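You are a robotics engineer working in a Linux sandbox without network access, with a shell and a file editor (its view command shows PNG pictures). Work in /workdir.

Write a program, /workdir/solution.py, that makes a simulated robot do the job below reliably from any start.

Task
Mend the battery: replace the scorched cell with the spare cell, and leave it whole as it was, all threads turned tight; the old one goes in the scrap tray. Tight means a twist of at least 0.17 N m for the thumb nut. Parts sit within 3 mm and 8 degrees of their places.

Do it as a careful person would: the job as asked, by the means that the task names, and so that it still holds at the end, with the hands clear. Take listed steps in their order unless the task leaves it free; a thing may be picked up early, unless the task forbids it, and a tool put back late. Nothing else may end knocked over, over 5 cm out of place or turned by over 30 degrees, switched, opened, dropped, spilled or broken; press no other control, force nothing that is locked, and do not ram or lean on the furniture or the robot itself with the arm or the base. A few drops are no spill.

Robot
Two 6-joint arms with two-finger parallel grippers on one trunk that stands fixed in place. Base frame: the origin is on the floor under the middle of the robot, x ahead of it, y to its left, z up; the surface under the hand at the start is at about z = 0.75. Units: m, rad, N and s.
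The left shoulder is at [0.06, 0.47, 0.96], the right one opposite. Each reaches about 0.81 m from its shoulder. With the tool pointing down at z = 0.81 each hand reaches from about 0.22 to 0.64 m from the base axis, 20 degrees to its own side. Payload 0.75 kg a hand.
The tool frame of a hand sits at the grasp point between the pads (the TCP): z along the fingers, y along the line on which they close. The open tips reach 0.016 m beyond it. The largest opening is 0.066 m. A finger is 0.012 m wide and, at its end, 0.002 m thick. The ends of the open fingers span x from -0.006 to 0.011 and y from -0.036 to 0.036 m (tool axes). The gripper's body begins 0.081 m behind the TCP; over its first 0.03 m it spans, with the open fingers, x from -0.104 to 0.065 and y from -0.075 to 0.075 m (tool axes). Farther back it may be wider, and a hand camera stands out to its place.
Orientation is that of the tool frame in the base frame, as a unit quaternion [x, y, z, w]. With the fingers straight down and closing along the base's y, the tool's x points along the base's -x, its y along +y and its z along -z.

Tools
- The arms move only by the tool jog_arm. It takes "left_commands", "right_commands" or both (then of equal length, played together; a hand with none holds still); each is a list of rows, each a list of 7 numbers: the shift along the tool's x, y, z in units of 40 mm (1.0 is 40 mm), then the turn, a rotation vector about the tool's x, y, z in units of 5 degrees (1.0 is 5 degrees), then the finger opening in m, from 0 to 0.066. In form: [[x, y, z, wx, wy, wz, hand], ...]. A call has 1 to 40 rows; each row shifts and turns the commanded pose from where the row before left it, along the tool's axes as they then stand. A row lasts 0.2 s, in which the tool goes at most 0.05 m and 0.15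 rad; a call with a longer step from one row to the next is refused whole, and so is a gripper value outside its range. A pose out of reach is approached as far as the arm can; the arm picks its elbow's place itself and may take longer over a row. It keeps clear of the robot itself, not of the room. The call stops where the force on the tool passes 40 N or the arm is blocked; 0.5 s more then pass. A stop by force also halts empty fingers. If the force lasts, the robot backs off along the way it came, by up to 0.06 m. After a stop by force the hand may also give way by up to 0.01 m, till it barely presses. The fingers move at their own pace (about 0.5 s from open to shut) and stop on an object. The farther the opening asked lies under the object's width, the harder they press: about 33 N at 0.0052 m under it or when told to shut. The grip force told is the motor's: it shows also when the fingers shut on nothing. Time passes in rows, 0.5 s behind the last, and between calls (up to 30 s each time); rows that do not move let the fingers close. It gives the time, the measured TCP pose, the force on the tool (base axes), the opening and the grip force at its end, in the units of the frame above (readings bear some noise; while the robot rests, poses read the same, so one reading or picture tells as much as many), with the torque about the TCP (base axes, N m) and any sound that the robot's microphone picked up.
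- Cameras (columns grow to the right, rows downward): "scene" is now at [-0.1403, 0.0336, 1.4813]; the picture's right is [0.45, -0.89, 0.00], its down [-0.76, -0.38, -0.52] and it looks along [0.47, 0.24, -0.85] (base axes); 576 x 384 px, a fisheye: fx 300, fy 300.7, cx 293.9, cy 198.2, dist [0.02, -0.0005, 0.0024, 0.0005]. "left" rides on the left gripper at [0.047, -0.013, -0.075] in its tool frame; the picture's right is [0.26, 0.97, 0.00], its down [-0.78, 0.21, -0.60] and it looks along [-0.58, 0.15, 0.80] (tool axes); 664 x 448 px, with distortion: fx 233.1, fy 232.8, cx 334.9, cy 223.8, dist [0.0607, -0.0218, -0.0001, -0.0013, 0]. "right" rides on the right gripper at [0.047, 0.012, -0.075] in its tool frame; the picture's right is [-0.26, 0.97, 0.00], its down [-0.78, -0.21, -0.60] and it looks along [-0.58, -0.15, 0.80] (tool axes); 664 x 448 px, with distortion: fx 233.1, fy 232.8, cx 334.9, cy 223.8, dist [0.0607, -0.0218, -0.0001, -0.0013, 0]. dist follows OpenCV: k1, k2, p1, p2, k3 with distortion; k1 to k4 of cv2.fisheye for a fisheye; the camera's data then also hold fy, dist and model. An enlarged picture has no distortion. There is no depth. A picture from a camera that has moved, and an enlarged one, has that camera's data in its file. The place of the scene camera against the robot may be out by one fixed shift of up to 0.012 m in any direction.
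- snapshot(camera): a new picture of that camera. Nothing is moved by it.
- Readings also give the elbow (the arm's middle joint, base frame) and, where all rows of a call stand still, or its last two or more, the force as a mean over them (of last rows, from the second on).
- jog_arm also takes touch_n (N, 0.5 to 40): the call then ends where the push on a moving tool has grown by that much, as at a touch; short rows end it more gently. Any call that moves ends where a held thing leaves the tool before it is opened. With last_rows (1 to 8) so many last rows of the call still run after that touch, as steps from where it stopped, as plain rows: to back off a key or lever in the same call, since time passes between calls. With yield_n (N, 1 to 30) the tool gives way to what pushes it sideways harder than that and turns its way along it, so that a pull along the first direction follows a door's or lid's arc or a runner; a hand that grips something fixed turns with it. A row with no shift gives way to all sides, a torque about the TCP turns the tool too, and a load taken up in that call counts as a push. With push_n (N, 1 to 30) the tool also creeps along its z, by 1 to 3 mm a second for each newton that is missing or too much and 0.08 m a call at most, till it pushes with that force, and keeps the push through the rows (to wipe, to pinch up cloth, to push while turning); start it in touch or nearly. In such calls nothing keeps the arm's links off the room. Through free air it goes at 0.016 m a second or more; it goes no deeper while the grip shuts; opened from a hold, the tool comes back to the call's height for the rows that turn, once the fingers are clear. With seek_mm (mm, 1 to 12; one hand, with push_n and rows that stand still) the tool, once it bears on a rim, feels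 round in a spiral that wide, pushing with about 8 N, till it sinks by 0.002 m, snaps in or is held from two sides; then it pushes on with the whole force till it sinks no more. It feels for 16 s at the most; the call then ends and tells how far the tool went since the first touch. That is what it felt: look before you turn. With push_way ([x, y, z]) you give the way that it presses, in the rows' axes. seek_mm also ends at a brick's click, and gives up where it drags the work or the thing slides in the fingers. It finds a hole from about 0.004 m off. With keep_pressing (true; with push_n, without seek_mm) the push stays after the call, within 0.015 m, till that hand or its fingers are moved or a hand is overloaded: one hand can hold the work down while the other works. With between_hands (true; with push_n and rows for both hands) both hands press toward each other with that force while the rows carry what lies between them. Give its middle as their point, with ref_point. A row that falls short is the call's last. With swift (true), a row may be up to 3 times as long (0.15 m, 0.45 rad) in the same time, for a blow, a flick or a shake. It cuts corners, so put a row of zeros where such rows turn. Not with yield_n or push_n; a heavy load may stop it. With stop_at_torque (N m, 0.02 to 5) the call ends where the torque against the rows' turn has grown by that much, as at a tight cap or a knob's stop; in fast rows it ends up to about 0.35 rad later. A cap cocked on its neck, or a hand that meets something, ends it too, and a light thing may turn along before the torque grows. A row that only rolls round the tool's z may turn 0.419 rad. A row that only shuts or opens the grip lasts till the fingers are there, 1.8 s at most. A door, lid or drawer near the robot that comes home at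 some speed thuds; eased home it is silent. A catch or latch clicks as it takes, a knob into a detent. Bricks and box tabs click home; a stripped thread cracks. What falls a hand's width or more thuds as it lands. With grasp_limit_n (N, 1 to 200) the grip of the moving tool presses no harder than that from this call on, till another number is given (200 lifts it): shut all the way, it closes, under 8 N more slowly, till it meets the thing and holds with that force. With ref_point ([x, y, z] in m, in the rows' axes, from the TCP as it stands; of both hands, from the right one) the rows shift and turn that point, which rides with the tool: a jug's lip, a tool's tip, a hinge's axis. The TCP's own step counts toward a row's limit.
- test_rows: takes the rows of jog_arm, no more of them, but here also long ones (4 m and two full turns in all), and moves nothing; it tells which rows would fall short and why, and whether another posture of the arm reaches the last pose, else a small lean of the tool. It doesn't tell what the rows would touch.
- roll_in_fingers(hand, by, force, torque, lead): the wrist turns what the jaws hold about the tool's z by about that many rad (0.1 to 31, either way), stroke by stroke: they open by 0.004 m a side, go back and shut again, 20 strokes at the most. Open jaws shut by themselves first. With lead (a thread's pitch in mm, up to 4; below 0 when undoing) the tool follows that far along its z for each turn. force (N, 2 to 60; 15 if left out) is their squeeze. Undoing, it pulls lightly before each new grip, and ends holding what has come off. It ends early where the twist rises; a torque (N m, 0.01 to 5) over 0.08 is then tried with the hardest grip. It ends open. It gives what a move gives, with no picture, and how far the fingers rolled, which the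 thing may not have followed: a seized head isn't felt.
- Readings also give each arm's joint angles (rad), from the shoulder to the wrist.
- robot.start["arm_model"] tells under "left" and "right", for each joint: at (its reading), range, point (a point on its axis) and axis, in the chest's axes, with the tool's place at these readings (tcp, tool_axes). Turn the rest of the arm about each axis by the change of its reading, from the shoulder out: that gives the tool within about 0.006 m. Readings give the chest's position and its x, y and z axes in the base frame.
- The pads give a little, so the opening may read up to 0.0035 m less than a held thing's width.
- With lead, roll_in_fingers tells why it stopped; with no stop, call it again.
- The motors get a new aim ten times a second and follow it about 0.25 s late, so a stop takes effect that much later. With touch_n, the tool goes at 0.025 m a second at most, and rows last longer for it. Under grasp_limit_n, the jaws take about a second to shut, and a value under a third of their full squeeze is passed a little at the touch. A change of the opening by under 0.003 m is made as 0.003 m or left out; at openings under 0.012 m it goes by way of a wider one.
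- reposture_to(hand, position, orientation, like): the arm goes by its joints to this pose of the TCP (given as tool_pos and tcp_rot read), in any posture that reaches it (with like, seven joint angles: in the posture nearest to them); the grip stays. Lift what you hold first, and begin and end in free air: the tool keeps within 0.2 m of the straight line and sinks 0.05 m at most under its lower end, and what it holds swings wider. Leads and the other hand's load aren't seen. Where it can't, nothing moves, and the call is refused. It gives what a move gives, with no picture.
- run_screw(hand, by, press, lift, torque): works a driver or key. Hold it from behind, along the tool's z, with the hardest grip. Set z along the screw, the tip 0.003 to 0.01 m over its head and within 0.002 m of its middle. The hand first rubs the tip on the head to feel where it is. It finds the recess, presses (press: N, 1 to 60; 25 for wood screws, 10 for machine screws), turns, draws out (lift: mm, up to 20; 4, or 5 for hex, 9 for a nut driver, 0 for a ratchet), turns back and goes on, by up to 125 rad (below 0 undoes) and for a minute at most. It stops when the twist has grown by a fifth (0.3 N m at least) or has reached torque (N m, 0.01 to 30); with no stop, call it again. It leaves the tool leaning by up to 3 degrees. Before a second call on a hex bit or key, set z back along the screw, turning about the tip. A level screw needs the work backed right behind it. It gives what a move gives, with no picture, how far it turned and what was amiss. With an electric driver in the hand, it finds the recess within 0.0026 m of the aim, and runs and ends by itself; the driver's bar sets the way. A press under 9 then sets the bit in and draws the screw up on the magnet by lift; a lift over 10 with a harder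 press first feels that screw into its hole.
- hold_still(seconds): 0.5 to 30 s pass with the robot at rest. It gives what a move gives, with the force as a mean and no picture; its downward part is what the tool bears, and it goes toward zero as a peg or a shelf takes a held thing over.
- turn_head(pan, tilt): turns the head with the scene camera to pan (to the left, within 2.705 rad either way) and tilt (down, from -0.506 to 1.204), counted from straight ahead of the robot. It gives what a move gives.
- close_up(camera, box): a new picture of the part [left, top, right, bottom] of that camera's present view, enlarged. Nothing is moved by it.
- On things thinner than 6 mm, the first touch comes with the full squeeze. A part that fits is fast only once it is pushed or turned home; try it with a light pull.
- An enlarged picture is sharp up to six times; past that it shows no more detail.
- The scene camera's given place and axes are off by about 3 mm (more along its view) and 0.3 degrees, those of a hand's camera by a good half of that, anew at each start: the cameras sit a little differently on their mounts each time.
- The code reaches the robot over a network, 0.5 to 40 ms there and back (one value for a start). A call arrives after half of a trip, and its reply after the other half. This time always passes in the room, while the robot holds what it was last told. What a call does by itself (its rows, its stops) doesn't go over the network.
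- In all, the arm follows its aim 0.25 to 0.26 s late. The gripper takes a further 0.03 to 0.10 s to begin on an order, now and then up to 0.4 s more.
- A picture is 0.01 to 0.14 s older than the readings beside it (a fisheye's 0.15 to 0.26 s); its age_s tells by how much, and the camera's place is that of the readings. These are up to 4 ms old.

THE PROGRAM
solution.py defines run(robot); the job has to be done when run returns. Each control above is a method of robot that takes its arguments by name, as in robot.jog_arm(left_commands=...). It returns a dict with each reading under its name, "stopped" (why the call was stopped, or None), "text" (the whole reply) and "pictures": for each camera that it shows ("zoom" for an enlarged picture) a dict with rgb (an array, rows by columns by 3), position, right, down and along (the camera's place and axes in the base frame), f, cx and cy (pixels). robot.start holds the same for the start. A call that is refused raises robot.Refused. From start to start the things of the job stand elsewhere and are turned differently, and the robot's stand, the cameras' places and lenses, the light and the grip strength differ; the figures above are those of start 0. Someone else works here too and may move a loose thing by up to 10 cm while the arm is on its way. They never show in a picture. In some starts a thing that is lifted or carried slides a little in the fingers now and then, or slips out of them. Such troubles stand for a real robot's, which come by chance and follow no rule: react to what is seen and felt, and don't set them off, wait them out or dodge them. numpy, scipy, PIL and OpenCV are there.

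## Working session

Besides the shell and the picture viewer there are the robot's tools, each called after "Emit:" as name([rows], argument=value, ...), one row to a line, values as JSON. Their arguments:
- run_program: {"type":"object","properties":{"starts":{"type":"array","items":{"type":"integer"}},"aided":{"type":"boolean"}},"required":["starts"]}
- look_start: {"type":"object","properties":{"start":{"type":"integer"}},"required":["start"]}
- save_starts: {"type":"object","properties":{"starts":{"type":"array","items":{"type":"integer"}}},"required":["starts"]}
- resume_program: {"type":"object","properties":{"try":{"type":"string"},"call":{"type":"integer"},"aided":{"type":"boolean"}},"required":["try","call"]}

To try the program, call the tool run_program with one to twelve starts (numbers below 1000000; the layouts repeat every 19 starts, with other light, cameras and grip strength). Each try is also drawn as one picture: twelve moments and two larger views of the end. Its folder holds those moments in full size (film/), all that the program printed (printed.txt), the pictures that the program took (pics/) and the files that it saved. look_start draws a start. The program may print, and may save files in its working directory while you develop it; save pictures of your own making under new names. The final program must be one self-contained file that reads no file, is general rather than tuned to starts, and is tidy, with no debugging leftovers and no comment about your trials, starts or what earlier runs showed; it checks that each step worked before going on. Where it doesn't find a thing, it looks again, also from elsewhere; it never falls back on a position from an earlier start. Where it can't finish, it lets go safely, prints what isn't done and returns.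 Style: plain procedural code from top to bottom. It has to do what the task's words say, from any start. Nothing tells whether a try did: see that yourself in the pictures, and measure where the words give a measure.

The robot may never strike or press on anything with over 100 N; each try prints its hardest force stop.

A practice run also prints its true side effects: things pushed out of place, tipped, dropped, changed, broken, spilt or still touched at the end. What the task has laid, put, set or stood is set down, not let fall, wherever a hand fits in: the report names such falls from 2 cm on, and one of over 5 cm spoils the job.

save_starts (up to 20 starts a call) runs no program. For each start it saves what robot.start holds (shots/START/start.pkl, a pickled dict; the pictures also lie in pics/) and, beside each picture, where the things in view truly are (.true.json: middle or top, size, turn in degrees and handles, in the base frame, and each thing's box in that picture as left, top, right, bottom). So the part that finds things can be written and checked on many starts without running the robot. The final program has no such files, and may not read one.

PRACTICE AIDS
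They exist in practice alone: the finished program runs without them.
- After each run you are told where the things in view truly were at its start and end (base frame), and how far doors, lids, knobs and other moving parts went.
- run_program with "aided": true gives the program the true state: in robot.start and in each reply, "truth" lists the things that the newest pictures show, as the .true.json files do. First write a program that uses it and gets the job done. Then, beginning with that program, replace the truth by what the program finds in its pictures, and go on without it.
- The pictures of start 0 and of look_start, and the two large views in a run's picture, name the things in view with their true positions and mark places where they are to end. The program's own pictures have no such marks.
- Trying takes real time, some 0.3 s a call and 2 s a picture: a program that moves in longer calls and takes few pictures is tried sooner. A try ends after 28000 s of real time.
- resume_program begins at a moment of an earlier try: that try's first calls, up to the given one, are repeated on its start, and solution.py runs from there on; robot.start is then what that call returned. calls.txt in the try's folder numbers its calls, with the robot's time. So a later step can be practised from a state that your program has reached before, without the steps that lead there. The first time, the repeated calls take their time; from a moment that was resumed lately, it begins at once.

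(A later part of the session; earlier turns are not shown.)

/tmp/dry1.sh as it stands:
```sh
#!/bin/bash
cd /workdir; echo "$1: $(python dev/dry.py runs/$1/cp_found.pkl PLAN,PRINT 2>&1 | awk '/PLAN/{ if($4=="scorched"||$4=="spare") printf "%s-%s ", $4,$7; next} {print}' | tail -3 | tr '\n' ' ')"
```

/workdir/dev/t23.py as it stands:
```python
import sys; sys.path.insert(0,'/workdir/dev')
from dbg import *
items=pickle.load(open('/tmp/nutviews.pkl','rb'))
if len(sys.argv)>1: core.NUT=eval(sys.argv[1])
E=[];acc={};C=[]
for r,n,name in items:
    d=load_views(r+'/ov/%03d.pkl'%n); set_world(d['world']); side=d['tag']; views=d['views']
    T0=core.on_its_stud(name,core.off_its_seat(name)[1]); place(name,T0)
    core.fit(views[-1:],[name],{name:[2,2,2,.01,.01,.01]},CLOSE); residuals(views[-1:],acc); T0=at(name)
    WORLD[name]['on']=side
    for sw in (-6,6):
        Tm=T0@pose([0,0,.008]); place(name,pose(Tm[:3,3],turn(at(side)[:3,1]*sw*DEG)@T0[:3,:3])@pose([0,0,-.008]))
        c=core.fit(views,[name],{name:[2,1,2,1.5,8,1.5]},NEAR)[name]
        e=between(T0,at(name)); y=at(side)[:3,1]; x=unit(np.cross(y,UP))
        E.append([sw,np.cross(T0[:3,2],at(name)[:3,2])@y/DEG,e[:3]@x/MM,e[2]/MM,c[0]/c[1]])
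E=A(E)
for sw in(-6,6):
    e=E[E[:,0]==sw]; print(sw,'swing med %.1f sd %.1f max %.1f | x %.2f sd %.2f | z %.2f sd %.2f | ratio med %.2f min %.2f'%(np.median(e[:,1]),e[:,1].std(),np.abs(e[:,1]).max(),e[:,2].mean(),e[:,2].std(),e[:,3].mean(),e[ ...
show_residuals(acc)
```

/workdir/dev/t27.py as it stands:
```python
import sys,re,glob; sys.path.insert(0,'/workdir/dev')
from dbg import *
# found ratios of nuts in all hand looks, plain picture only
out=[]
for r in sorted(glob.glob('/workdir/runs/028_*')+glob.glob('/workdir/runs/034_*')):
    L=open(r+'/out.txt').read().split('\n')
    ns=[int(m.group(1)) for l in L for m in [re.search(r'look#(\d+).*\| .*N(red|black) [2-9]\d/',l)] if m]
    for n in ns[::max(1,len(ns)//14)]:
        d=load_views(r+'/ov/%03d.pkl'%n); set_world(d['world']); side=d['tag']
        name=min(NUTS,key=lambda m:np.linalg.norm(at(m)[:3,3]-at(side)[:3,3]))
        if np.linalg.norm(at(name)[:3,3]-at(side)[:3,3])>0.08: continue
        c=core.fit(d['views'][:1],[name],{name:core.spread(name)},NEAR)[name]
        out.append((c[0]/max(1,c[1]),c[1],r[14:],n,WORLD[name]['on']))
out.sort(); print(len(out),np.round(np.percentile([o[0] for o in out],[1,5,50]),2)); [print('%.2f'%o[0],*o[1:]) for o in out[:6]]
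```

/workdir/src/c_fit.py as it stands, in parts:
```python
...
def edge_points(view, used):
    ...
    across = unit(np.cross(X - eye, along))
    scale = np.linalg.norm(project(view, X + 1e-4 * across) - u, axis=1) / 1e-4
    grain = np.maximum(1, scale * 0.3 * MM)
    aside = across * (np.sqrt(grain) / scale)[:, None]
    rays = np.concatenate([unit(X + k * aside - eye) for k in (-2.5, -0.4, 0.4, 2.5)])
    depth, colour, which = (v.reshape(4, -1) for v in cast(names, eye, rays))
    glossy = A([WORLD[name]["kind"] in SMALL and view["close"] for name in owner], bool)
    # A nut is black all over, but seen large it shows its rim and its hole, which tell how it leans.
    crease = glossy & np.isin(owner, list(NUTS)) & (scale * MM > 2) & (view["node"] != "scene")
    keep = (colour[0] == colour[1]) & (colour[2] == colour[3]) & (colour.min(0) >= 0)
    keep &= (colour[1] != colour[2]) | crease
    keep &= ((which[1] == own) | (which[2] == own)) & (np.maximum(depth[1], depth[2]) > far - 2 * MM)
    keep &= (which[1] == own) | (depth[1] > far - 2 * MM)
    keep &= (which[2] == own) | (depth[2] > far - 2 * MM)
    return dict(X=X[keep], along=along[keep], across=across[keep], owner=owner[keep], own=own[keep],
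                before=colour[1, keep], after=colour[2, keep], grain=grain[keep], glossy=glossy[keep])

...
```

```bash
cd /workdir && export OMP_NUM_THREADS=1 && grep -n "def set_world" -A14 dev/dbg.py; sed -i 's/(scale \* MM > 2)/(scale * MM > 5)/' src/c_fit.py; timeout 250 python dev/t23.py | head -2; /tmp/dry1.sh 028_start74 2>&1 | tail -3
```

```text
94:def set_world(W,kinds=None):
95-    WORLD.clear()
96-    for k,v in W.items():
97-        WORLD[k]=dict(v); kind,col=kinds[k] if kinds else (v['kind'],v['col']) if 'kind' in v else ({'board':'lid'}.get(k,'nut' if 'nut' in k else 'cell' if 'cell' in k else k if k in('mat','holder','cover','tray') else None),'green')
98-        if kind: WORLD[k].update(kind=kind,shape=core.cell_shape(col in('black','brown')) if kind=='cell' else getattr(core,{'lid':'BOARD'}.get(kind,kind.upper())))
99-        if k=='surroundings': WORLD[k]['solid']=core.SURROUNDINGS
100-        if kind: WORLD[k].setdefault('failed',[]); WORLD[k].setdefault('fallen',False)
101-        if kind and S.get('seats',True):
102-            WORLD[k]['seat']=core.in_pack(0,POST_TOP) if k=='board' else core.in_pack(NUTS[k],COVER_TOP) if k in NUTS else core.in_slot(2) if k=='scorched cell' or k=='spare cell' and CELLS[2] not in W else core.in_slot(CELLS.index(k)) if k in CELLS else None
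103-    WORLD['platform']=dict(T=pose(),solid=core.PLATFORM); NOW.setdefault('setbacks',0)
104-def load_views(path):
105-    d=pickle.load(open(path,'rb'))
106-    for v in d['views']:
107-        v.setdefault('close',d['tag'] in SIDES); v['rgb']=cv2.imdecode(v['rgb'],1).astype(np.float32)
108-        if v['node']!='scene': v['free']=beside_fingers(v,d['now'][v['node']+'_finger_gap'])
-6 swing med -0.3 sd 0.6 max 2.3 | x 0.18 sd 0.15 | z -0.28 sd 0.13 | ratio med 0.98 min 0.94
6 swing med 0.3 sd 0.5 max 1.2 | x 0.05 sd 0.13 | z -0.22 sd 0.11 | ratio med 0.98 min 0.94
028_start74: scorched-right scorched-left spare-right time 884.5000000000517 calls 379 cpu 14.507933211 
```

```bash
cd /workdir && export OMP_NUM_THREADS=1 && timeout 400 python dev/t27.py; cat dev/sol_job.py; cmp dev/sol_job.py solution.py; rm -rf /tmp/src_035; cp -r src /tmp/src_035
```

```text
278 [0.8 0.9 1. ]
0.28 32 034_start206 127 holder
0.59 56 028_start40 87 None
0.69 59 028_start48 155 None
0.81 26 034_start74 83 holder
0.82 28 034_start43 37 left
0.86 35 034_start36 39 holder
import sys; sys.path.insert(0,'/workdir/dev')
from dbg import *
def job(robot):
    S['max_recover']=8
    core.run(robot)
def run(robot): guarded(job,robot)
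```

```bash
cd /workdir && export OMP_NUM_THREADS=1 && sed -e 's/c=core.fit(views,\[name\],{name:\[2,1,2,1.5,8,1.5\]},NEAR)\[name\]/core.fit(views[:1],[name],{name:core.IN_HAND},NEAR); c=core.fit(views,[name],{name:core.IN_HAND},CLOSE)[name]/' dev/t23.py > dev/t23b.py && timeout 250 python dev/t23b.py | head -2;  sed -i 's/(scale \* MM > 5)/(scale * MM > 2)/' src/c_fit.py; timeout 250 python dev/t23b.py | head -2; grep -h "Trouble" runs/033_start20[18]/printed.txt
```

```text
-6 swing med -0.6 sd 1.3 max 6.0 | x 0.31 sd 0.22 | z -0.36 sd 0.17 | ratio med 0.98 min 0.95
6 swing med 0.4 sd 0.5 max 1.5 | x 0.05 sd 0.13 | z -0.24 sd 0.12 | ratio med 0.98 min 0.94
-6 swing med -0.7 sd 0.6 max 2.7 | x 0.26 sd 0.15 | z -0.34 sd 0.15 | ratio med 0.95 min 0.88
6 swing med -0.4 sd 0.5 max 1.8 | x 0.19 sd 0.13 | z -0.30 sd 0.14 | ratio med 0.95 min 0.88
Trouble: the scorched cell is not where it was thought to be.
Trouble: the nut on the black post has been moved.
```

```bash
cd /workdir && grep -n "scale \* MM >" src/c_fit.py; rm -rf /tmp/src_035; cp -r src /tmp/src_035
```

```text
124:    crease = glossy & np.isin(owner, list(NUTS)) & (scale * MM > 2) & (view["node"] != "scene")
```

Emit:
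run_program(starts=[206,211,212,213,214,215,216,217,218,219,220,221])

```text
start 206: the program ran to its end; ended at 685 s after 578 calls; force stops 0; side effects: none; picture: runs/035_start206/film.png
truly, at the start (base frame, m): lithium cell middle [0.45, -0.141, 0.798], turned -90.0 degrees; spare cell middle [0.461, 0.045, 0.788], turned -17.0 degrees; lithium cell middle [0.45, -0.217, 0.798], turned -90.0 degrees; contact board middle [0.45, -0.16, 0.842], turned -90.0 degrees; pack cover middle [0.45, -0.16, 0.837], turned -90.0 degrees; thumb nut middle [0.45, -0.072, 0.848], turned -90.0 degrees; thumb nut middle [0.45, -0.248, 0.848], turned -90.0 degrees; scorched cell middle [0.45, -0.179, 0.798], turned -90.0 degrees; scrap top [0.393, 0.189, 0.754], turned -73.0 degrees; scrap tray middle [0.393, 0.189, 0.764], turned -73.0 degrees; repair board middle [0.43, -0.13, 0.76], turned -90.0 degrees; battery pack holder middle [0.45, -0.16, 0.801], turned -90.0 degrees; barrel power plug middle [0.62, -0.003, 0.761], turned -124.0 degrees; motor power cord middle [0.613, 0.192, 0.758]; barrel power jack middle [0.646, -0.021, 0.76], turned -124.0 degrees; taped wire joint middle [0.641, -0.054, 0.755], turned -104.0 degrees
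truly, at the end (base frame, m): lithium cell middle [0.449, -0.141, 0.798], turned -89.0 degrees; spare cell middle [0.45, -0.179, 0.798], turned 20.0 degrees; lithium cell middle [0.451, -0.217, 0.798], turned -89.0 degrees; contact board middle [0.449, -0.161, 0.842], turned -88.0 degrees; pack cover middle [0.449, -0.161, 0.837], turned -89.0 degrees; thumb nut middle [0.447, -0.072, 0.848], turned 9.0 degrees; thumb nut middle [0.451, -0.248, 0.848], turned 121.0 degrees; scorched cell middle [0.403, 0.186, 0.763], turned 17.0 degrees; scrap top [0.393, 0.189, 0.754], turned -73.0 degrees; scrap tray middle [0.393, 0.189, 0.764], turned -73.0 degrees; battery pack leaflet middle [0.411, -0.592, 0.883], turned -94.0 degrees; battery pack holder middle [0.449, -0.16, 0.801], turned -89.0 degrees; repair board middle [0.431, -0.13, 0.76], turned -90.0 degrees
truly, parts that move: motor shaft turns from 0 (shut) to 360 (open) degrees: 0 at the start, 0 to 0 on the way, 0 at the end

start 211: the program ran to its end; ended at 1181 s after 784 calls; force stops 0; side effects: none; picture: runs/035_start211/film.png
truly, at the start (base frame, m): lithium cell middle [0.45, -0.041, 0.798], turned -90.0 degrees; spare cell middle [0.452, 0.113, 0.788], turned 120.0 degrees; lithium cell middle [0.45, -0.117, 0.798], turned -90.0 degrees; contact board middle [0.45, -0.06, 0.842], turned -90.0 degrees; pack cover middle [0.45, -0.06, 0.837], turned -90.0 degrees; thumb nut middle [0.45, 0.028, 0.848], turned -90.0 degrees; thumb nut middle [0.45, -0.148, 0.848], turned -90.0 degrees; scorched cell middle [0.45, -0.079, 0.798], turned -90.0 degrees; scrap top [0.375, 0.27, 0.754], turned -96.0 degrees; battery pack holder middle [0.45, -0.06, 0.801], turned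 -90.0 degrees; repair board middle [0.43, -0.03, 0.76], turned -90.0 degrees; scrap tray middle [0.375, 0.27, 0.764], turned -96.0 degrees; motor power cord middle [0.613, 0.292, 0.758]; barrel power plug middle [0.62, 0.097, 0.761], turned -124.0 degrees; table tennis ball middle [0.687, -0.13, 0.816], turned -90.0 degrees; battery pack leaflet middle [0.429, -0.467, 0.883], turned -96.0 degrees
truly, at the end (base frame, m): lithium cell middle [0.462, -0.122, 0.798], turned -92.0 degrees; contact board middle [0.464, -0.065, 0.842], turned -92.0 degrees; pack cover middle [0.464, -0.065, 0.837], turned -92.0 degrees; thumb nut middle [0.467, 0.023, 0.848], turned -117.0 degrees; thumb nut middle [0.46, -0.153, 0.848], turned -131.0 degrees; scorched cell middle [0.374, 0.267, 0.763], turned 174.0 degrees; scrap top [0.375, 0.27, 0.754], turned -96.0 degrees; battery pack leaflet middle [0.429, -0.467, 0.883], turned -96.0 degrees; scrap tray middle [0.375, 0.27, 0.764], turned -96.0 degrees
Trouble: the left hand did not get hold of the nut on the red post.

start 212: the program ran to its end; ended at 664 s after 512 calls; force stops 0; side effects: none; picture: runs/035_start212/film.png
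truly, at the start (base frame, m): lithium cell middle [0.4, -0.003, 0.798], turned -90.0 degrees; lithium cell middle [0.4, -0.041, 0.798], turned -90.0 degrees; spare cell middle [0.329, -0.061, 0.788], turned -70.0 degrees; lithium cell middle [0.4, -0.117, 0.798], turned -90.0 degrees; contact board middle [0.4, -0.06, 0.842], turned -90.0 degrees; pack cover middle [0.4, -0.06, 0.837], turned -90.0 degrees; thumb nut middle [0.4, 0.028, 0.848], turned -90.0 degrees; thumb nut middle [0.4, -0.148, 0.848], turned -90.0 degrees; scorched cell middle [0.4, -0.079, 0.798], turned -90.0 degrees; scrap top [0.384, 0.299, 0.754], turned -81.0 degrees; battery pack holder middle [0.4, -0.06, 0.801], turned -90.0 degrees; repair board middle [0.38, -0.03, 0.76], turned -90.0 degrees; table tennis ball middle [0.637, -0.13, 0.816], turned -90.0 degrees; scrap tray middle [0.384, 0.299, 0.764], turned -81.0 degrees; small plastic cup middle [0.637, -0.13, 0.774], turned -90.0 degrees; yellow link wire middle [0.631, -0.044, 0.755]
truly, at the end (base frame, m): contact board middle [0.401, -0.058, 0.842], turned -88.0 degrees; pack cover middle [0.401, -0.059, 0.837], turned -88.0 degrees; thumb nut middle [0.398, 0.029, 0.848], turned 23.0 degrees; thumb nut middle [0.404, -0.147, 0.848], turned -133.0 degrees; scorched cell middle [0.384, 0.297, 0.763], turned -171.0 degrees; scrap top [0.384, 0.299, 0.754], turned -81.0 degrees; battery pack leaflet middle [0.389, -0.523, 0.883], turned -89.0 degrees; scrap tray middle [0.384, 0.299, 0.764], turned -81.0 degrees; battery pack holder middle [0.401, -0.059, 0.801], turned -88.0 degrees
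truly, parts that move: bench power switch turns from -10 (shut) to 10 (open) degrees: 10 at the start, 10 to 10 on the way, 10 at the end

start 213: the program ran to its end; ended at 659 s after 524 calls; force stops 0; side effects: none; picture: runs/035_start213/film.png
truly, at the start (base frame, m): spare cell middle [0.307, 0.08, 0.788], turned -179.0 degrees; contact board middle [0.35, -0.06, 0.842], turned -90.0 degrees; pack cover middle [0.35, -0.06, 0.837], turned -90.0 degrees; thumb nut middle [0.35, 0.028, 0.848], turned -90.0 degrees; thumb nut middle [0.35, -0.148, 0.848], turned -90.0 degrees; scrap top [0.276, 0.273, 0.754], turned -103.0 degrees; scrap tray middle [0.276, 0.273, 0.764], turned -103.0 degrees; battery pack holder middle [0.35, -0.06, 0.801], turned -90.0 degrees; repair board middle [0.33, -0.03, 0.76], turned -90.0 degrees; motor power cord middle [0.513, 0.292, 0.758]; barrel power jack middle [0.546, 0.079, 0.76], turned -124.0 degrees; red spare wire middle [0.58, 0.084, 0.759]; taped wire joint middle [0.541, 0.046, 0.755], turned -104.0 degrees; orange extension wire middle [0.584, 0.083, 0.76]; brown extension wire middle [0.585, 0.081, 0.76]; table tennis ball middle [0.587, -0.13, 0.816], turned -90.0 degrees
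truly, at the end (base frame, m): contact board middle [0.353, -0.058, 0.842], turned -88.0 degrees; pack cover middle [0.353, -0.058, 0.837], turned -88.0 degrees; thumb nut middle [0.35, 0.03, 0.848], turned 10.0 degrees; thumb nut middle [0.356, -0.146, 0.848], turned 35.0 degrees; scorched cell middle [0.284, 0.269, 0.763], turned 168.0 degrees; scrap top [0.277, 0.272, 0.754], turned -103.0 degrees; battery pack leaflet middle [0.327, -0.506, 0.883], turned -94.0 degrees; scrap tray middle [0.277, 0.272, 0.764], turned -103.0 degrees; motor power cord middle [0.513, 0.292, 0.758]; battery pack holder middle [0.353, -0.058, 0.801], turned -88.0 degrees; table tennis ball middle [0.565, -0.395, 0.774], turned -90.0 degrees
truly, parts that move: bench power switch turns from -10 (shut) to 10 (open) degrees: 10 at the start, 10 to 10 on the way, 10 at the end

start 214: the program ran to its end; ended at 1111 s after 703 calls; force stops 0; side effects: none; picture: runs/035_start214/film.png
truly, at the start (base frame, m): spare cell middle [0.462, 0.115, 0.788], turned -81.0 degrees; lithium cell middle [0.45, -0.117, 0.798], turned -90.0 degrees; contact board middle [0.45, -0.06, 0.842], turned -90.0 degrees; pack cover middle [0.45, -0.06, 0.837], turned -90.0 degrees; thumb nut middle [0.45, 0.028, 0.848], turned -90.0 degrees; thumb nut middle [0.45, -0.148, 0.848], turned -90.0 degrees; scorched cell middle [0.45, -0.079, 0.798], turned -90.0 degrees; scrap top [0.397, 0.284, 0.754], turned -99.0 degrees; battery pack holder middle [0.45, -0.06, 0.801], turned -90.0 degrees; repair board middle [0.43, -0.03, 0.76], turned -90.0 degrees; scrap tray middle [0.397, 0.284, 0.764], turned -99.0 degrees; battery pack leaflet middle [0.435, -0.468, 0.883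], turned -87.0 degrees; barrel power plug middle [0.62, 0.097, 0.761], turned -124.0 degrees; table tennis ball middle [0.687, -0.13, 0.816], turned -90.0 degrees; motor power cord middle [0.613, 0.292, 0.758]; small plastic cup middle [0.687, -0.13, 0.774], turned -90.0 degrees
truly, at the end (base frame, m): contact board middle [0.455, -0.063, 0.842], turned -90.0 degrees; pack cover middle [0.455, -0.064, 0.837], turned -90.0 degrees; thumb nut middle [0.455, 0.024, 0.848], turned -25.0 degrees; thumb nut middle [0.455, -0.152, 0.848], turned -9.0 degrees; scorched cell middle [0.405, 0.281, 0.763], turned 171.0 degrees; scrap top [0.398, 0.283, 0.754], turned -98.0 degrees; battery pack leaflet middle [0.435, -0.468, 0.883], turned -87.0 degrees; scrap tray middle [0.398, 0.283, 0.764], turned -98.0 degrees

start 215: the program ran to its end; ended at 713 s after 602 calls; force stops 0; side effects: none; picture: runs/035_start215/film.png
truly, at the start (base frame, m): spare cell middle [0.419, -0.296, 0.782], turned -159.0 degrees; contact board middle [0.35, -0.16, 0.842], turned -90.0 degrees; pack cover middle [0.35, -0.16, 0.837], turned -90.0 degrees; thumb nut middle [0.35, -0.072, 0.848], turned -90.0 degrees; thumb nut middle [0.35, -0.248, 0.848], turned -90.0 degrees; scrap top [0.331, 0.215, 0.754], turned -77.0 degrees; barrel power plug middle [0.52, -0.003, 0.761], turned -124.0 degrees; repair board middle [0.33, -0.13, 0.76], turned -90.0 degrees; battery pack holder middle [0.35, -0.16, 0.801], turned -90.0 degrees; scrap tray middle [0.331, 0.215, 0.764], turned -77.0 degrees; barrel power jack middle [0.546, -0.021, 0.76], turned -124.0 degrees; spare wire connector middle [0.543, -0.039, 0.753], turned -149.0 degrees; taped wire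 joint middle [0.541, -0.054, 0.755], turned -104.0 degrees; battery pack leaflet middle [0.312, -0.584, 0.883], turned -83.0 degrees; motor power cord middle [0.513, 0.192, 0.758]; table tennis ball middle [0.587, -0.23, 0.816], turned -90.0 degrees
truly, at the end (base frame, m): contact board middle [0.351, -0.159, 0.842], turned -89.0 degrees; pack cover middle [0.351, -0.159, 0.837], turned -89.0 degrees; thumb nut middle [0.349, -0.07, 0.848], turned 18.0 degrees; thumb nut middle [0.352, -0.246, 0.848], turned 178.0 degrees; scorched cell middle [0.329, 0.216, 0.763], turned 12.0 degrees; scrap top [0.331, 0.215, 0.754], turned -77.0 degrees; scrap tray middle [0.331, 0.215, 0.764], turned -77.0 degrees; battery pack leaflet middle [0.312, -0.584, 0.883], turned -83.0 degrees; battery pack holder middle [0.35, -0.158, 0.801], turned -89.0 degrees; repair board middle [0.332, -0.129, 0.76], turned -90.0 degrees; table tennis ball middle [0.587, -0.23, 0.816], turned -90.0 degrees; motor power cord middle [0.513, 0.192, 0.758]
truly, parts that move: bench power switch turns from -10 (shut) to 10 (open) degrees: 10 at the start, 10 to 10 on the way, 10 at the end; motor shaft turns from 0 (shut) to 360 (open) degrees: 0 at the start, 0 to 0 on the way, 0 at the end

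start 216: the program ran to its end; ended at 729 s after 592 calls; force stops 0; side effects: none; picture: runs/035_start216/film.png
truly, at the start (base frame, m): spare cell middle [0.549, 0.19, 0.761], turned -93.0 degrees; lithium cell middle [0.45, -0.067, 0.798], turned -90.0 degrees; contact board middle [0.45, -0.01, 0.842], turned -90.0 degrees; pack cover middle [0.45, -0.01, 0.837], turned -90.0 degrees; thumb nut middle [0.45, 0.078, 0.848], turned -90.0 degrees; thumb nut middle [0.45, -0.098, 0.848], turned -90.0 degrees; scorched cell middle [0.45, -0.029, 0.798], turned -90.0 degrees; scrap top [0.391, 0.352, 0.754], turned -121.0 degrees; battery pack holder middle [0.45, -0.01, 0.801], turned -90.0 degrees; repair board middle [0.43, 0.02, 0.76], turned -90.0 degrees; scrap tray middle [0.391, 0.352, 0.764], turned -121.0 degrees; table tennis ball middle [0.687, -0.08, 0.816], turned -90.0 degrees; small plastic cup middle [0.687, -0.08, 0.774], turned -90.0 degrees; taped wire joint middle [0.641, 0.096, 0.755], turned -104.0 degrees; yellow link wire middle [0.681, 0.006, 0.755]; barrel power plug middle [0.62, 0.147, 0.761], turned -124.0 degrees
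truly, at the end (base frame, m): contact board middle [0.446, -0.009, 0.842], turned -89.0 degrees; pack cover middle [0.446, -0.009, 0.837], turned -89.0 degrees; thumb nut middle [0.445, 0.079, 0.848], turned -95.0 degrees; thumb nut middle [0.447, -0.097, 0.848], turned 13.0 degrees; scorched cell middle [0.391, 0.35, 0.763], turned -31.0 degrees; scrap top [0.391, 0.352, 0.754], turned -121.0 degrees; battery pack leaflet middle [0.409, -0.465, 0.883], turned -86.0 degrees; scrap tray middle [0.391, 0.352, 0.764], turned -121.0 degrees
truly, parts that move: bench power switch turns from -10 (shut) to 10 (open) degrees: 10 at the start, 10 to 10 on the way, 10 at the end; run button slides from 0 (shut) to 1 (open) mm: -0 at the start, -0 to -0 on the way, -0 at the end

start 217: the program ran to its end; ended at 665 s after 538 calls; force stops 0; side effects: none; picture: runs/035_start217/film.png
truly, at the start (base frame, m): lithium cell middle [0.4, 0.009, 0.798], turned -90.0 degrees; spare cell middle [0.317, 0.079, 0.788], turned 47.0 degrees; lithium cell middle [0.4, -0.067, 0.798], turned -90.0 degrees; contact board middle [0.4, -0.01, 0.842], turned -90.0 degrees; pack cover middle [0.4, -0.01, 0.837], turned -90.0 degrees; thumb nut middle [0.4, 0.078, 0.848], turned -90.0 degrees; thumb nut middle [0.4, -0.098, 0.848], turned -90.0 degrees; scorched cell middle [0.4, -0.029, 0.798], turned -90.0 degrees; scrap top [0.331, 0.344, 0.754], turned -78.0 degrees; battery pack holder middle [0.4, -0.01, 0.801], turned -90.0 degrees; repair board middle [0.38, 0.02, 0.76], turned -90.0 degrees; scrap tray middle [0.331, 0.344, 0.764], turned -78.0 degrees; barrel power plug middle [0.57, 0.147, 0.761], turned -124.0 degrees; barrel power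 jack middle [0.596, 0.129, 0.76], turned -124.0 degrees; table tennis ball middle [0.637, -0.08, 0.816], turned -90.0 degrees; taped wire joint middle [0.591, 0.096, 0.755], turned -104.0 degrees
truly, at the end (base frame, m): contact board middle [0.402, -0.007, 0.842], turned -88.0 degrees; pack cover middle [0.402, -0.007, 0.837], turned -88.0 degrees; thumb nut middle [0.398, 0.081, 0.848], turned 15.0 degrees; thumb nut middle [0.404, -0.095, 0.848], turned -104.0 degrees; scorched cell middle [0.332, 0.34, 0.763], turned 12.0 degrees; scrap top [0.332, 0.344, 0.754], turned -78.0 degrees; battery pack leaflet middle [0.394, -0.467, 0.883], turned -91.0 degrees; scrap tray middle [0.332, 0.344, 0.764], turned -78.0 degrees

start 218: the program ran to its end; ended at 819 s after 653 calls; force stops 0; side effects: none; picture: runs/035_start218/film.png
truly, at the start (base frame, m): spare cell middle [0.265, 0.065, 0.759], turned 91.0 degrees; contact board middle [0.4, -0.06, 0.842], turned -90.0 degrees; pack cover middle [0.4, -0.06, 0.837], turned -90.0 degrees; thumb nut middle [0.4, 0.028, 0.848], turned -90.0 degrees; thumb nut middle [0.4, -0.148, 0.848], turned -90.0 degrees; scrap top [0.366, 0.267, 0.754], turned -91.0 degrees; battery pack holder middle [0.4, -0.06, 0.801], turned -90.0 degrees; repair board middle [0.38, -0.03, 0.76], turned -90.0 degrees; table tennis ball middle [0.637, -0.13, 0.816], turned -90.0 degrees; scrap tray middle [0.366, 0.267, 0.764], turned -91.0 degrees; small plastic cup middle [0.637, -0.13, 0.774], turned -90.0 degrees; yellow link wire middle [0.631, -0.044, 0.755]; battery pack leaflet middle [0.376, -0.497, 0.883], turned -94.0 degrees; taped wire joint middle [0.591, 0.046, 0.755], turned -104.0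 degrees; barrel power plug middle [0.57, 0.097, 0.761], turned -124.0 degrees; white return wire middle [0.638, -0.023, 0.754]
truly, at the end (base frame, m): contact board middle [0.402, -0.061, 0.842], turned -89.0 degrees; pack cover middle [0.402, -0.061, 0.837], turned -89.0 degrees; thumb nut middle [0.401, 0.027, 0.848], turned 27.0 degrees; thumb nut middle [0.403, -0.149, 0.848], turned -120.0 degrees; scorched cell middle [0.366, 0.266, 0.763], turned 179.0 degrees; scrap top [0.367, 0.267, 0.754], turned -91.0 degrees; battery pack leaflet middle [0.376, -0.497, 0.883], turned -94.0 degrees; scrap tray middle [0.367, 0.267, 0.764], turned -91.0 degrees; battery pack holder middle [0.402, -0.061, 0.801], turned -89.0 degrees
truly, parts that move: bench power switch turns from -10 (shut) to 10 (open) degrees: 10 at the start, 10 to 10 on the way, 10 at the end
Trouble: the nut on the black post did not take the thread.

start 219: the program ran to its end; ended at 1170 s after 776 calls; force stops 0; side effects: none; picture: runs/035_start219/film.png
truly, at the start (base frame, m): lithium cell middle [0.45, -0.053, 0.798], turned -90.0 degrees; lithium cell middle [0.45, -0.091, 0.798], turned -90.0 degrees; spare cell middle [0.464, 0.154, 0.759], turned 180.0 degrees; lithium cell middle [0.45, -0.167, 0.798], turned -90.0 degrees; contact board middle [0.45, -0.11, 0.842], turned -90.0 degrees; pack cover middle [0.45, -0.11, 0.837], turned -90.0 degrees; thumb nut middle [0.45, -0.022, 0.848], turned -90.0 degrees; thumb nut middle [0.45, -0.198, 0.848], turned -90.0 degrees; scorched cell middle [0.45, -0.129, 0.798], turned -90.0 degrees; scrap top [0.403, 0.262, 0.754], turned -96.0 degrees; battery pack holder middle [0.45, -0.11, 0.801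], turned -90.0 degrees; repair board middle [0.43, -0.08, 0.76], turned -90.0 degrees; scrap tray middle [0.403, 0.262, 0.764], turned -96.0 degrees; barrel power plug middle [0.62, 0.047, 0.761], turned -124.0 degrees; table tennis ball middle [0.687, -0.18, 0.816], turned -90.0 degrees; taped wire joint middle [0.641, -0.004, 0.755], turned -104.0 degrees
truly, at the end (base frame, m): lithium cell middle [0.435, -0.052, 0.798], turned -85.0 degrees; lithium cell middle [0.438, -0.089, 0.798], turned -85.0 degrees; spare cell middle [0.442, -0.127, 0.798], turned -77.0 degrees; lithium cell middle [0.445, -0.165, 0.798], turned -88.0 degrees; contact board middle [0.44, -0.108, 0.842], turned -85.0 degrees; pack cover middle [0.439, -0.108, 0.837], turned -85.0 degrees; thumb nut middle [0.432, -0.02, 0.848], turned 62.0 degrees; thumb nut middle [0.448, -0.196, 0.848], turned 0.0 degrees; scorched cell middle [0.398, 0.262, 0.763], turned 174.0 degrees; scrap top [0.403, 0.262, 0.754], turned -96.0 degrees; battery pack leaflet middle [0.442, -0.525, 0.883], turned -92.0 degrees; scrap tray middle [0.403, 0.262, 0.764], turned -96.0 degrees; battery pack holder middle [0.44, -0.108, 0.801], turned -85.0 degrees
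truly, parts that move: motor shaft turns from 0 (shut) to 360 (open) degrees: 0 at the start, 0 to 0 on the way, 0 at the end

start 220: the program ran to its end; ended at 685 s after 582 calls; force stops 0; side effects: none; picture: runs/035_start220/film.png
truly, at the start (base frame, m): lithium cell middle [0.45, -0.103, 0.798], turned -90.0 degrees; lithium cell middle [0.45, -0.141, 0.798], turned -90.0 degrees; spare cell middle [0.383, -0.206, 0.788], turned 141.0 degrees; lithium cell middle [0.45, -0.217, 0.798], turned -90.0 degrees; contact board middle [0.45, -0.16, 0.842], turned -90.0 degrees; pack cover middle [0.45, -0.16, 0.837], turned -90.0 degrees; thumb nut middle [0.45, -0.072, 0.848], turned -90.0 degrees; thumb nut middle [0.45, -0.248, 0.848], turned -90.0 degrees; scorched cell middle [0.45, -0.179, 0.798], turned -90.0 degrees; scrap top [0.423, 0.178, 0.754], turned -82.0 degrees; scrap tray middle [0.423, 0.178, 0.764], turned -82.0 degrees; battery pack holder middle [0.45, -0.16, 0.801], turned -90.0 degrees; repair board middle [0.43, -0.13, 0.76], turned -90.0 degrees; barrel power plug middle [0.62, -0.003, 0.761], turned -124.0 degrees; motor power cord middle [0.613, 0.192, 0.758]; barrel power jack middle [0.646, -0.021, 0.76], turned -124.0 degrees
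truly, at the end (base frame, m): spare cell middle [0.45, -0.177, 0.798], turned 154.0 degrees; lithium cell middle [0.45, -0.215, 0.798], turned -88.0 degrees; contact board middle [0.449, -0.159, 0.842], turned -88.0 degrees; pack cover middle [0.449, -0.158, 0.837], turned -88.0 degrees; thumb nut middle [0.446, -0.07, 0.848], turned 11.0 degrees; thumb nut middle [0.451, -0.246, 0.848], turned 125.0 degrees; scorched cell middle [0.417, 0.175, 0.763], turned 8.0 degrees; scrap top [0.424, 0.177, 0.754], turned -82.0 degrees; scrap tray middle [0.424, 0.177, 0.764], turned -82.0 degrees; battery pack holder middle [0.449, -0.158, 0.801], turned -88.0 degrees; battery pack leaflet middle [0.44, -0.619, 0.883], turned -97.0 degrees; repair board middle [0.431, -0.129, 0.76], turned -90.0 degrees
Trouble: the nut on the red post has swung in the fingers.

start 221: the program ran to its end; ended at 733 s after 577 calls; force stops 0; side effects: none; picture: runs/035_start221/film.png
truly, at the start (base frame, m): spare cell middle [0.448, 0.082, 0.761], turned -96.0 degrees; contact board middle [0.35, -0.11, 0.842], turned -90.0 degrees; pack cover middle [0.35, -0.11, 0.837], turned -90.0 degrees; thumb nut middle [0.35, -0.022, 0.848], turned -90.0 degrees; thumb nut middle [0.35, -0.198, 0.848], turned -90.0 degrees; scrap top [0.319, 0.231, 0.754], turned -57.0 degrees; scrap tray middle [0.319, 0.231, 0.764], turned -57.0 degrees; barrel power plug middle [0.519, 0.047, 0.76], turned -124.0 degrees; repair board middle [0.33, -0.08, 0.76], turned -90.0 degrees; battery pack holder middle [0.35, -0.11, 0.801], turned -90.0 degrees; barrel power jack middle [0.546, 0.029, 0.76], turned -124.0 degrees; motor power cord middle [0.513, 0.242, 0.758];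 taped wire joint middle [0.541, -0.004, 0.755], turned -104.0 degrees; red spare wire middle [0.58, 0.034, 0.76]; orange extension wire middle [0.584, 0.033, 0.76]; brown extension wire middle [0.585, 0.031, 0.76]
truly, at the end (base frame, m): lithium cell middle [0.35, -0.051, 0.798], turned -89.0 degrees; lithium cell middle [0.35, -0.089, 0.798], turned -89.0 degrees; spare cell middle [0.351, -0.127, 0.798], turned 118.0 degrees; lithium cell middle [0.352, -0.165, 0.798], turned -89.0 degrees; contact board middle [0.351, -0.108, 0.842], turned -89.0 degrees; pack cover middle [0.35, -0.108, 0.837], turned -89.0 degrees; thumb nut middle [0.349, -0.02, 0.848], turned 11.0 degrees; thumb nut middle [0.353, -0.196, 0.848], turned -88.0 degrees; scorched cell middle [0.316, 0.226, 0.763], turned 33.0 degrees; scrap top [0.319, 0.231, 0.754], turned -57.0 degrees; battery pack leaflet middle [0.32, -0.527, 0.883], turned -82.0 degrees; scrap tray middle [0.319, 0.231, 0.764], turned -57.0 degrees; battery pack holder middle [0.351, -0.108, 0.801], turned -89.0 degrees; motor power cord middle [0.513, 0.242, 0.758]; repair board middle [0.331, -0.078, 0.76], turned -90.0 degrees
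truly, parts that move: bench power switch turns from -10 (shut) to 10 (open) degrees: 10 at the start, 10 to 10 on the way, 10 at the end
```

```bash
cd /workdir && grep -h "tennis ball" -r runs/*/printed.txt 2>/dev/null | head -2; ls runs/035_start213 | head -20; grep -l "0.774\], turned" -r runs/035_start213/*.txt; for s in 211 218 220; do echo == $s; grep -n -B14 -A3 -i "mishap\|trouble" runs/035_start$s/out.txt | cut -c1-230 | head -40; done
```

```text
[{'name': 'spare cell', 'centre': [0.27, -0.058, 0.788], 'size': [0.018, 0.018, 0.065], 'yaw': -102.0, 'tilt': 0, 'foot_top_z': [0.756, 0.821]}, {'name': 'contact board', 'centre': [0.35, -0.06, 0.842], 'size': [0.196, 0.03, 0.022], 'yaw': -90.0, 'tilt': 0, 'foot_top_z': [0.831, 0.853]}, {'name': 'pack cover', 'centre': [0.35, -0.06, 0.837], 'size': [0.202, 0.044, 0.008], 'yaw': -90.0, 'tilt': 0, 'foot_top_z': [0.833, 0.841]}, {'name': 'thumb nut', 'centre': [0.35, 0.028, 0.848], 'size': [0.025, 0.025, 0.013], 'yaw': -90.0, 'tilt': 0, 'foot_top_z': [0.841, 0.854]}, {'name': 'thumb nut', 'centre': [0.35, -0.148, 0.848], 'size': [0.025, 0.025, 0.013], 'yaw': -90.0, 'tilt': 0, 'foot_top_z': [0.841, 0.854]}, {'name': 'scrap', 'top': [0.348, 0.28, 0.754], 'size': [0.124, 0.084], 'yaw': -78.0}, {'name': 'battery pack holder', 'centre': [0.35, -0.06, 0.801], 'size': [0.22, 0.084, 0.091], 'yaw': -90.0, 'tilt': 0, 'foot_top_z': [0.756, 0.847]}, {'name': 'repair board', 'centre': [0.33, -0.03, 0.76], 'size': [0.4, 0.15, 0.02], 'yaw': -90.0, 'tilt': 0, 'foot_top_z': [0.75, 0.77]}, {'name': 'table tennis ball', 'centre': [0.587, -0.13, 0.816], 'size': [0.04, 0.04, 0.04], 'yaw': -90.0, 'tilt': 0, 'foot_top_z': [0.796, 0.836]}, {'name': 'scrap tray', 'centre': [0.348, 0.28, 0.764], 'size': [0.13, 0.09, 0.028], 'yaw': -78.0, 'tilt':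 0, 'foot_top_z': [0.75, 0.778]}, {'name': 'small plastic cup', 'centre': [0.587, -0.13, 0.774], 'size': [0.05, 0.05, 0.045], 'yaw': -90.0, 'tilt': 180, 'foot_top_z': [0.752, 0.797]}, {'name': 'yellow link wire', 'centre': [0.581, -0.044, 0.755], 'corners': [[0.641, -0.098, 0.753], [0.543, 0.026, 0.758], [0.543, 0.026, 0.758], [0.641, -0.098, 0.753]], 'top_z': 0.759}, {'name': 'barrel power plug', 'centre': [0.52, 0.097, 0.761], 'size': [0.01, 0.01, 0.042], 'yaw': -124.0, 'tilt': 88, 'foot_top_z': [0.755, 0.767]}, {'name': 'white return wire', 'centre': [0.588, -0.022, 0.754], 'corners': [[0.663, -0.026, 0.753], [0.543, 0.026, 0.753], [0.546, -0.009, 0.753], [0.659, -0.029, 0.753]], 'top_z': 0.755}, {'name': 'taped wire joint', 'centre': [0.541, 0.046, 0.755], 'size': [0.04, 0.017, 0.007], 'yaw': -104.0, 'tilt': 0, 'foot_top_z': [0.752, 0.759]}, {'name': 'barrel power jack', 'centre': [0.546, 0.079, 0.76], 'size': [0.014, 0.012, 0.037], 'yaw': -124.0, 'tilt': 88, 'foot_top_z': [0.753, 0.767]}]
{'stopped': None, 'text': 'right hand would fall short: row 1, 2 (row 1: the arm is stretched; short by 0.058 m and 0.0 rad; no clear posture reaches the last pose from here)', 'right hand would fall short': 'row 1, 2 (row 1: the arm is stretched; short by 0.058 m and 0.0 rad; no clear posture reaches the last pose from here)', 'truth': [{'name': 'spare cell', 'centre': [0.27, -0.058, 0.788], 'size': [0.018, 0.018, 0.065], 'yaw': -102.0, 'tilt': 0, 'foot_top_z': [0.756, 0.821]}, {'name': 'contact board', 'centre': [0.35, -0.06, 0.842], 'size': [0.196, 0.03, 0.022], 'yaw': -90.0, 'tilt': 0, 'foot_top_z': [0.831, 0.853]}, {'name': 'pack cover', 'centre': [0.35, -0.06, 0.837], 'size': [0.202, 0.044, 0.008], 'yaw': -90.0, 'tilt': 0, 'foot_top_z': [0.833, 0.841]}, {'name': 'thumb nut',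 'centre': [0.35, 0.028, 0.848], 'size': [0.025, 0.025, 0.013], 'yaw': -90.0, 'tilt': 0, 'foot_top_z': [0.841, 0.854]}, {'name': 'thumb nut', 'centre': [0.35, -0.148, 0.848], 'size': [0.025, 0.025, 0.013], 'yaw': -90.0, 'tilt': 0, 'foot_top_z': [0.841, 0.854]}, {'name': 'scrap', 'top': [0.348, 0.28, 0.754], 'size': [0.124, 0.084], 'yaw': -78.0}, {'name': 'battery pack holder', 'centre': [0.35, -0.06, 0.801], 'size': [0.22, 0.084, 0.091], 'yaw': -90.0, 'tilt': 0, 'foot_top_z': [0.756, 0.847]}, {'name': 'repair board', 'centre': [0.33, -0.03, 0.76], 'size': [0.4, 0.15, 0.02], 'yaw': -90.0, 'tilt': 0, 'foot_top_z': [0.75, 0.77]}, {'name': 'table tennis ball', 'centre': [0.587, -0.13, 0.816], 'size': [0.04, 0.04, 0.04], 'yaw': -90.0, 'tilt': 0, 'foot_top_z': [0.796, 0.836]}, {'name': 'scrap tray', 'centre': [0.348, 0.28, 0.764], 'size': [0.13, 0.09, 0.028], 'yaw': -78.0, 'tilt': 0, 'foot_top_z': [0.75, 0.778]}, {'name': 'small plastic cup', 'centre': [0.587, -0.13, 0.774], 'size': [0.05, 0.05, 0.045], 'yaw': -90.0, 'tilt': 180, 'foot_top_z': [0.752, 0.797]}, {'name': 'yellow link wire', 'centre': [0.581, -0.044, 0.755], 'corners': [[0.641, -0.098, 0.753], [0.543, 0.026, 0.758], [0.543, 0.026, 0.758], [0.641, -0.098, 0.753]], 'top_z': 0.759}, {'name': 'barrel power plug', 'centre': [0.52, 0.097, 0.761], 'size': [0.01, 0.01, 0.042], 'yaw': -124.0, 'tilt': 88, 'foot_top_z': [0.755, 0.767]}, {'name': 'white return wire', 'centre': [0.588, -0.022, 0.754], 'corners': [[0.663, -0.026, 0.753], [0.543, 0.026, 0.753], [0.546, -0.009, 0.753], [0.659, -0.029, 0.753]], 'top_z': 0.755}, {'name': 'taped wire joint', 'centre': [0.541, 0.046, 0.755], 'size': [0.04, 0.017, 0.007], 'yaw': -104.0, 'tilt': 0, 'foot_top_z': [0.752, 0.759]}, {'name': 'barrel power jack', 'centre': [0.546, 0.079, 0.76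], 'size': [0.014, 0.012, 0.037], 'yaw': -124.0, 'tilt': 88, 'foot_top_z': [0.753, 0.767]}], 'pictures': {}}
calls.txt
core_used.py
cp_find_scorched.pkl
cp_found.pkl
cp_keep_room_for_the_lid.pkl
cp_put_in_board.pkl
cp_put_in_spare.pkl
cp_put_on_Nblack.pkl
cp_put_on_Nred.pkl
cp_scrap_the_old_cell.pkl
cp_take_hands_clear.pkl
cp_take_off_Nblack.pkl
cp_take_off_Nred.pkl
cp_take_off_the_lid.pkl
film
film.png
out.txt
ov
pics
printed.txt
== 211
695- 726 1081.2     move left 20 miss [ 0.1 -0.5 -1.  -0.3  0.2 -0. ] F [-11.8  16.   -0.7] Tz 0.02 gap 39.8 {'touching': False}
696- 726 1081.2   sweep -15 -115 -> 17 miss [ 0.1 -0.5 -1.  -0.3  0.2 -0. ] F [-11.8  16.   -0.7] Tz 0.02 gap 39.8 h 1.9 pack (447.6 -57.2 756.0 | z-axis az -5 pol 0.0, x az -1.0) 
697- 728 1081.2   look#160 left d [-0.5 -0.  -0.7  0.1 -0.1 -0.1] holder[ 0.8  0.5  0.  -0.  -0.  -0.4] | mat 114/121 holder 136/152 board 63/102 cover 37/59 Nred 190/192 tray 27/27
698- 729 1082.8   move left 1 miss [-0.1 -0.4 -0.8 -0.1 -0.   0.2] F [-7.   7.   0.9] Tz -0.03 gap 39.8 {'pace': 0.01}
699- 731 1084.6   grip left 0 F [ 4.7 -5.5 -0.6] Tz -0.04 gap 23.4
700- 732 1095.0     move left 20 miss [-0.3 -0.3 -0.2  0.1  0.2  0.1] F [-14.6  11.9  -0.1] Tz -0.04 gap 23.4 {'touching': True, 'stop_at_torque': 0.13}
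701- 732 1095.0   sweep -15 17 -> -115 miss [-0.7 -0.2 -1.7  0.1  0.2  0.1] F [-14.6  11.9  -0.1] Tz -0.04 gap 23.4 h 1.5 pack (448.4 -56.7 756.0 | z-axis az -5 pol 0.0, x az -1.4) {'stop_at_torque': 0.13}
702- 733 1095.9   grip left 0.04 F [-14.4  13.7  -1.9] Tz 0.01 gap 40.6
703- 734 1103.4     move left 20 miss [ 0.2  0.4 -0.1  0.3  0.  -0.1] F [-12.3  15.8  -0.9] Tz 0.01 gap 40.6 {'touching': False}
704- 734 1103.4   sweep -15 -115 -> 17 miss [ 0.2  0.4 -0.1  0.3  0.  -0.1] F [-12.3  15.8  -0.9] Tz 0.01 gap 40.6 h 1.1 pack (448.4 -56.7 756.0 | z-axis az -5 pol 0.0, x az -1.4) 
705- 736 1103.4   look#161 left d [2.7 0.3 0.2 0.  0.2 1.3] holder[4.1 0.4 0.  0.  0.  1.6] | mat 119/119 holder 131/151 board 64/95 cover 37/57 Nred 187/190 tray 7/7
706- 737 1104.9   move left 1 miss [-0.5 -1.2  2.  -0.2 -0.1  0.2] F [ 13.4 -17.5  -0.2] Tz -0.04 gap 40.6 {'pace': 0.01}
707- 738 1105.8   move left 1 miss [-0.2  0.5  0.6  0.   0.   0.1] F [-12.3  14.7  -1.2] Tz -0.01 gap 40.6 {'pace': 0.01}
708- 740 1107.7   grip left 0 F [-0.7  2.2 -0.1] Tz 0.01 gap 0.0
709: 740 1107.7 PRINT Trouble: the left hand did not get hold of the nut on the red post.
710- 740 1107.7   RECOVER
711- 741 1108.6     grip left 0.015 F [-8.8 12.1 -2.2] Tz -0.03 gap 14.8
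712- 741 1108.6     travel left (256.6 332.3 1090.0 yaw -35 lean -0 q [-34 -10  95  -2  94   3])
== 218
424- 438  539.1   move right 1 miss [ 0.9  0.6  2.8 -0.1 -0.   0.2] F [3.7 2.8 2.2] Tz 0.01 gap 23.1 {'pace': 0.004, 'touching': True}
425- 444  541.5     look#117 right d [ 0.1  0.3  0.1 -0.1 -0.   0. ] holder[ 0.  -1.1 -0.   0.  -0.  -0. ] | mat 108/108 holder 75/78 board 120/123 cover 59/61 Nblack 119/120
426- 444  541.5   look#118 right d [ 0.4  0.5  1.2  0.1 -0.1  0. ] Nblack[-0.2  0.1  0.1 -0.4 -1.2  0.1] | mat 108/108 holder 75/78 board 120/123 cover 59/61 Nblack 119/120
427- 444  541.5 TIGHTEN right nut on the black post
428- 444  541.5   ROOM nut on the black post right [  0. -35. 205.]
429- 445  545.9   sweep 0 205 -> -35 miss [ 0.3  1.1  2.4 -0.  -0.3  0.1] F [-3.7 -2.7  0.1] Tz -0.00 gap 23.1 h 5.1 pack (396.2 -67.6 756.0 | z-axis az -9 pol 0.0, x az 0.3) {'stop_at_torque': 0.13}
430- 447  545.9   look#119 right d [ 0.6  0.8  0.4 -0.3 -0.3 -0.2] holder[ 0.4  1.3 -0.   0.  -0.   0.1] Nblack[ 1.2  0.4  2.5 -0.5 -1.9  0. ] | mat 53/53 holder 46/46 board 10/20 cover 35/37 Nblack 119/119
431- 447  545.9   COMES_OFF right nut on the black post
432- 448  547.7     move right 1 miss [-0.3 -0.6 -0.9 -0.1  0.1 -0.1] F [-0.3 -0.5 -6.3] Tz -0.03 gap 23.1 {'pace': 0.004, 'touching': True}
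433- 449  547.7     guess#120 holder True (396.8 -66.1 756.7 | z-axis az -116 pol 0.4, x az 0.4) holder 40/40 first 0/0 second 0/0 fourth 0/0 board 12/23 cover 32/33 spare 0/0 TRIED 84/96 84/96
434- 449  547.7   LIFT nut on the black post
435- 450  550.0     move right 1 miss [-0.1 -0.8 -0.1 -0.2  0.2 -0.1] F [-1.5  0.1 -6.2] Tz -0.02 gap 23.1 {'pace': 0.008, 'touching': True}
436- 455  551.4       look#121 right d [ 0.2  0.4 -0.5  0.   0.   0. ] holder[-0.1 -0.7 -0.   0.  -0.   0. ] Nblack[ 0.2  0.1 -0.6  0.5  0.2  0. ] | mat 82/102 holder 37/38 board 27/36 cover 61/62 Nblack 119/119
437- 455  551.4     look#122 right d [ 0.8  1.   1.2  0.1 -0.   0.1]  | mat 82/102 holder 37/38 board 27/36 cover 61/62 Nblack 119/119
438: 455  551.4 PRINT Trouble: the nut on the black post did not take the thread.
439- 455  551.4   RECOVER
440- 456  551.4     guess#123 nut on the black post True (398.6 -154.5 895.8 | z-axis az 151 pol 1.8, x az 0.4) Nblack 58/58 TRIED 26/49 33/46 23/44 26/51 29/44 22/41 46/59 46/59 35/55 57/58 58/58 58/58 36/60 57/59 42/57 30/65 33/
441- 456  551.4     travel right (256.6 -332.3 1090.0 yaw 35 lean -0 q [ 35 -11  95   3  95   0])
== 220
447- 463  541.7   move right 1 miss [-0.8 -0.2 -1.6 -0.4  0.3  0.3] F [-7.5 -6.  -0.2] Tz -0.01 gap 24.6 {'pace': 0.01}
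448- 464  542.6   move right 1 miss [-0.2  0.7  0.9  0.1 -0.   0.1] F [ 9.2  8.2 -1.2] Tz 0.01 gap 24.6 {'pace': 0.01}
449- 466  542.6   look#119 right d [ 0.7 -0.1 -0.6  0.2  0.5 -0.1] Nred[-0.1  0.1 -0.  -0.5 -0.6  0. ] | mat 229/229 holder 88/90 cover 15/15 Nred 120/127 tray 28/28
450- 467  544.1   move right 1 miss [ 0.2  0.2  1.9  0.  -0.1 -0. ] F [13.  11.6 -0.9] Tz 0.02 gap 24.6 {'pace': 0.004, 'touching': True}
451- 468  545.1   move right 1 miss [ 0.2 -0.5  1.4  0.2 -0.1 -0.1] F [ 3.9  3.3 11.5] Tz 0.06 gap 24.6 {'pace': 0.004, 'touching': True}
452- 471  546.0   look#120 right d [-0.3 -0.1  0.2 -0.1 -0.1  0.1] Nred[-0.1 -0.1 -0.   1.  -0.6  0. ] | mat 233/233 holder 83/84 cover 18/18 Nred 116/125 tray 28/28
453- 471  546.0 TIGHTEN right nut on the red post
454- 471  546.0   ROOM nut on the red post right [   0.  -115.7  208.3]
455- 471  546.0   COMES_OFF right nut on the red post
456- 472  547.9     move right 1 miss [-1.   0.5  1.7  0.3 -0.3  0.2] F [ 1.3  1.9 -4.5] Tz 0.01 gap 24.6 {'pace': 0.004, 'touching': True}
457- 473  547.9     guess#121 holder True (446.6 -153.0 759.8 | z-axis az 68 pol 0.5, x az 0.5) holder 85/86 first 0/0 second 0/0 fourth 0/0 board 0/0 cover 10/11 Nblack 0/0 spare 0/0 TRIED 97/101 95/97
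458- 473  547.9   LIFT nut on the red post
459- 474  549.8     move right 1 miss [-0.8 -0.3  0.2 -0.1  0.3 -0.1] F [-1.6 -1.2 -5.4] Tz 0.03 gap 24.6 {'pace': 0.008, 'touching': True}
460- 476  549.8     look#122 right d [-0.9  0.6  0.5 -0.2 -0.3  0.1] holder[-1.2  0.5 -0.  -0.   0.   0.3] Nred[-0.2  1.5  0.   1.5  0.4  0.1] tray[ 0.1 -2.9 -0.  -0.  -0.  -0.2] | mat 270/270 holder 85/87 cover 26/27 Nred 121/129
461: 476  549.8 PRINT Trouble: the nut on the red post has swung in the fingers.
462- 476  549.8   RECOVER
463- 477  549.8     guess#123 nut on the red post True (444.2 -63.8 896.6 | z-axis az -62 pol 2.4, x az -0.7) Nred 62/63 TRIED 42/62 39/59 23/68 41/58 41/57 25/59 56/64 63/65 41/60 63/65 62/64 63/64 27/75 59/63 24/61 27/77 34/65 1
464- 477  549.8     travel right (256.6 -332.3 1090.0 yaw 35 lean -0 q [ 33 -11  95   0  96  -2])
```

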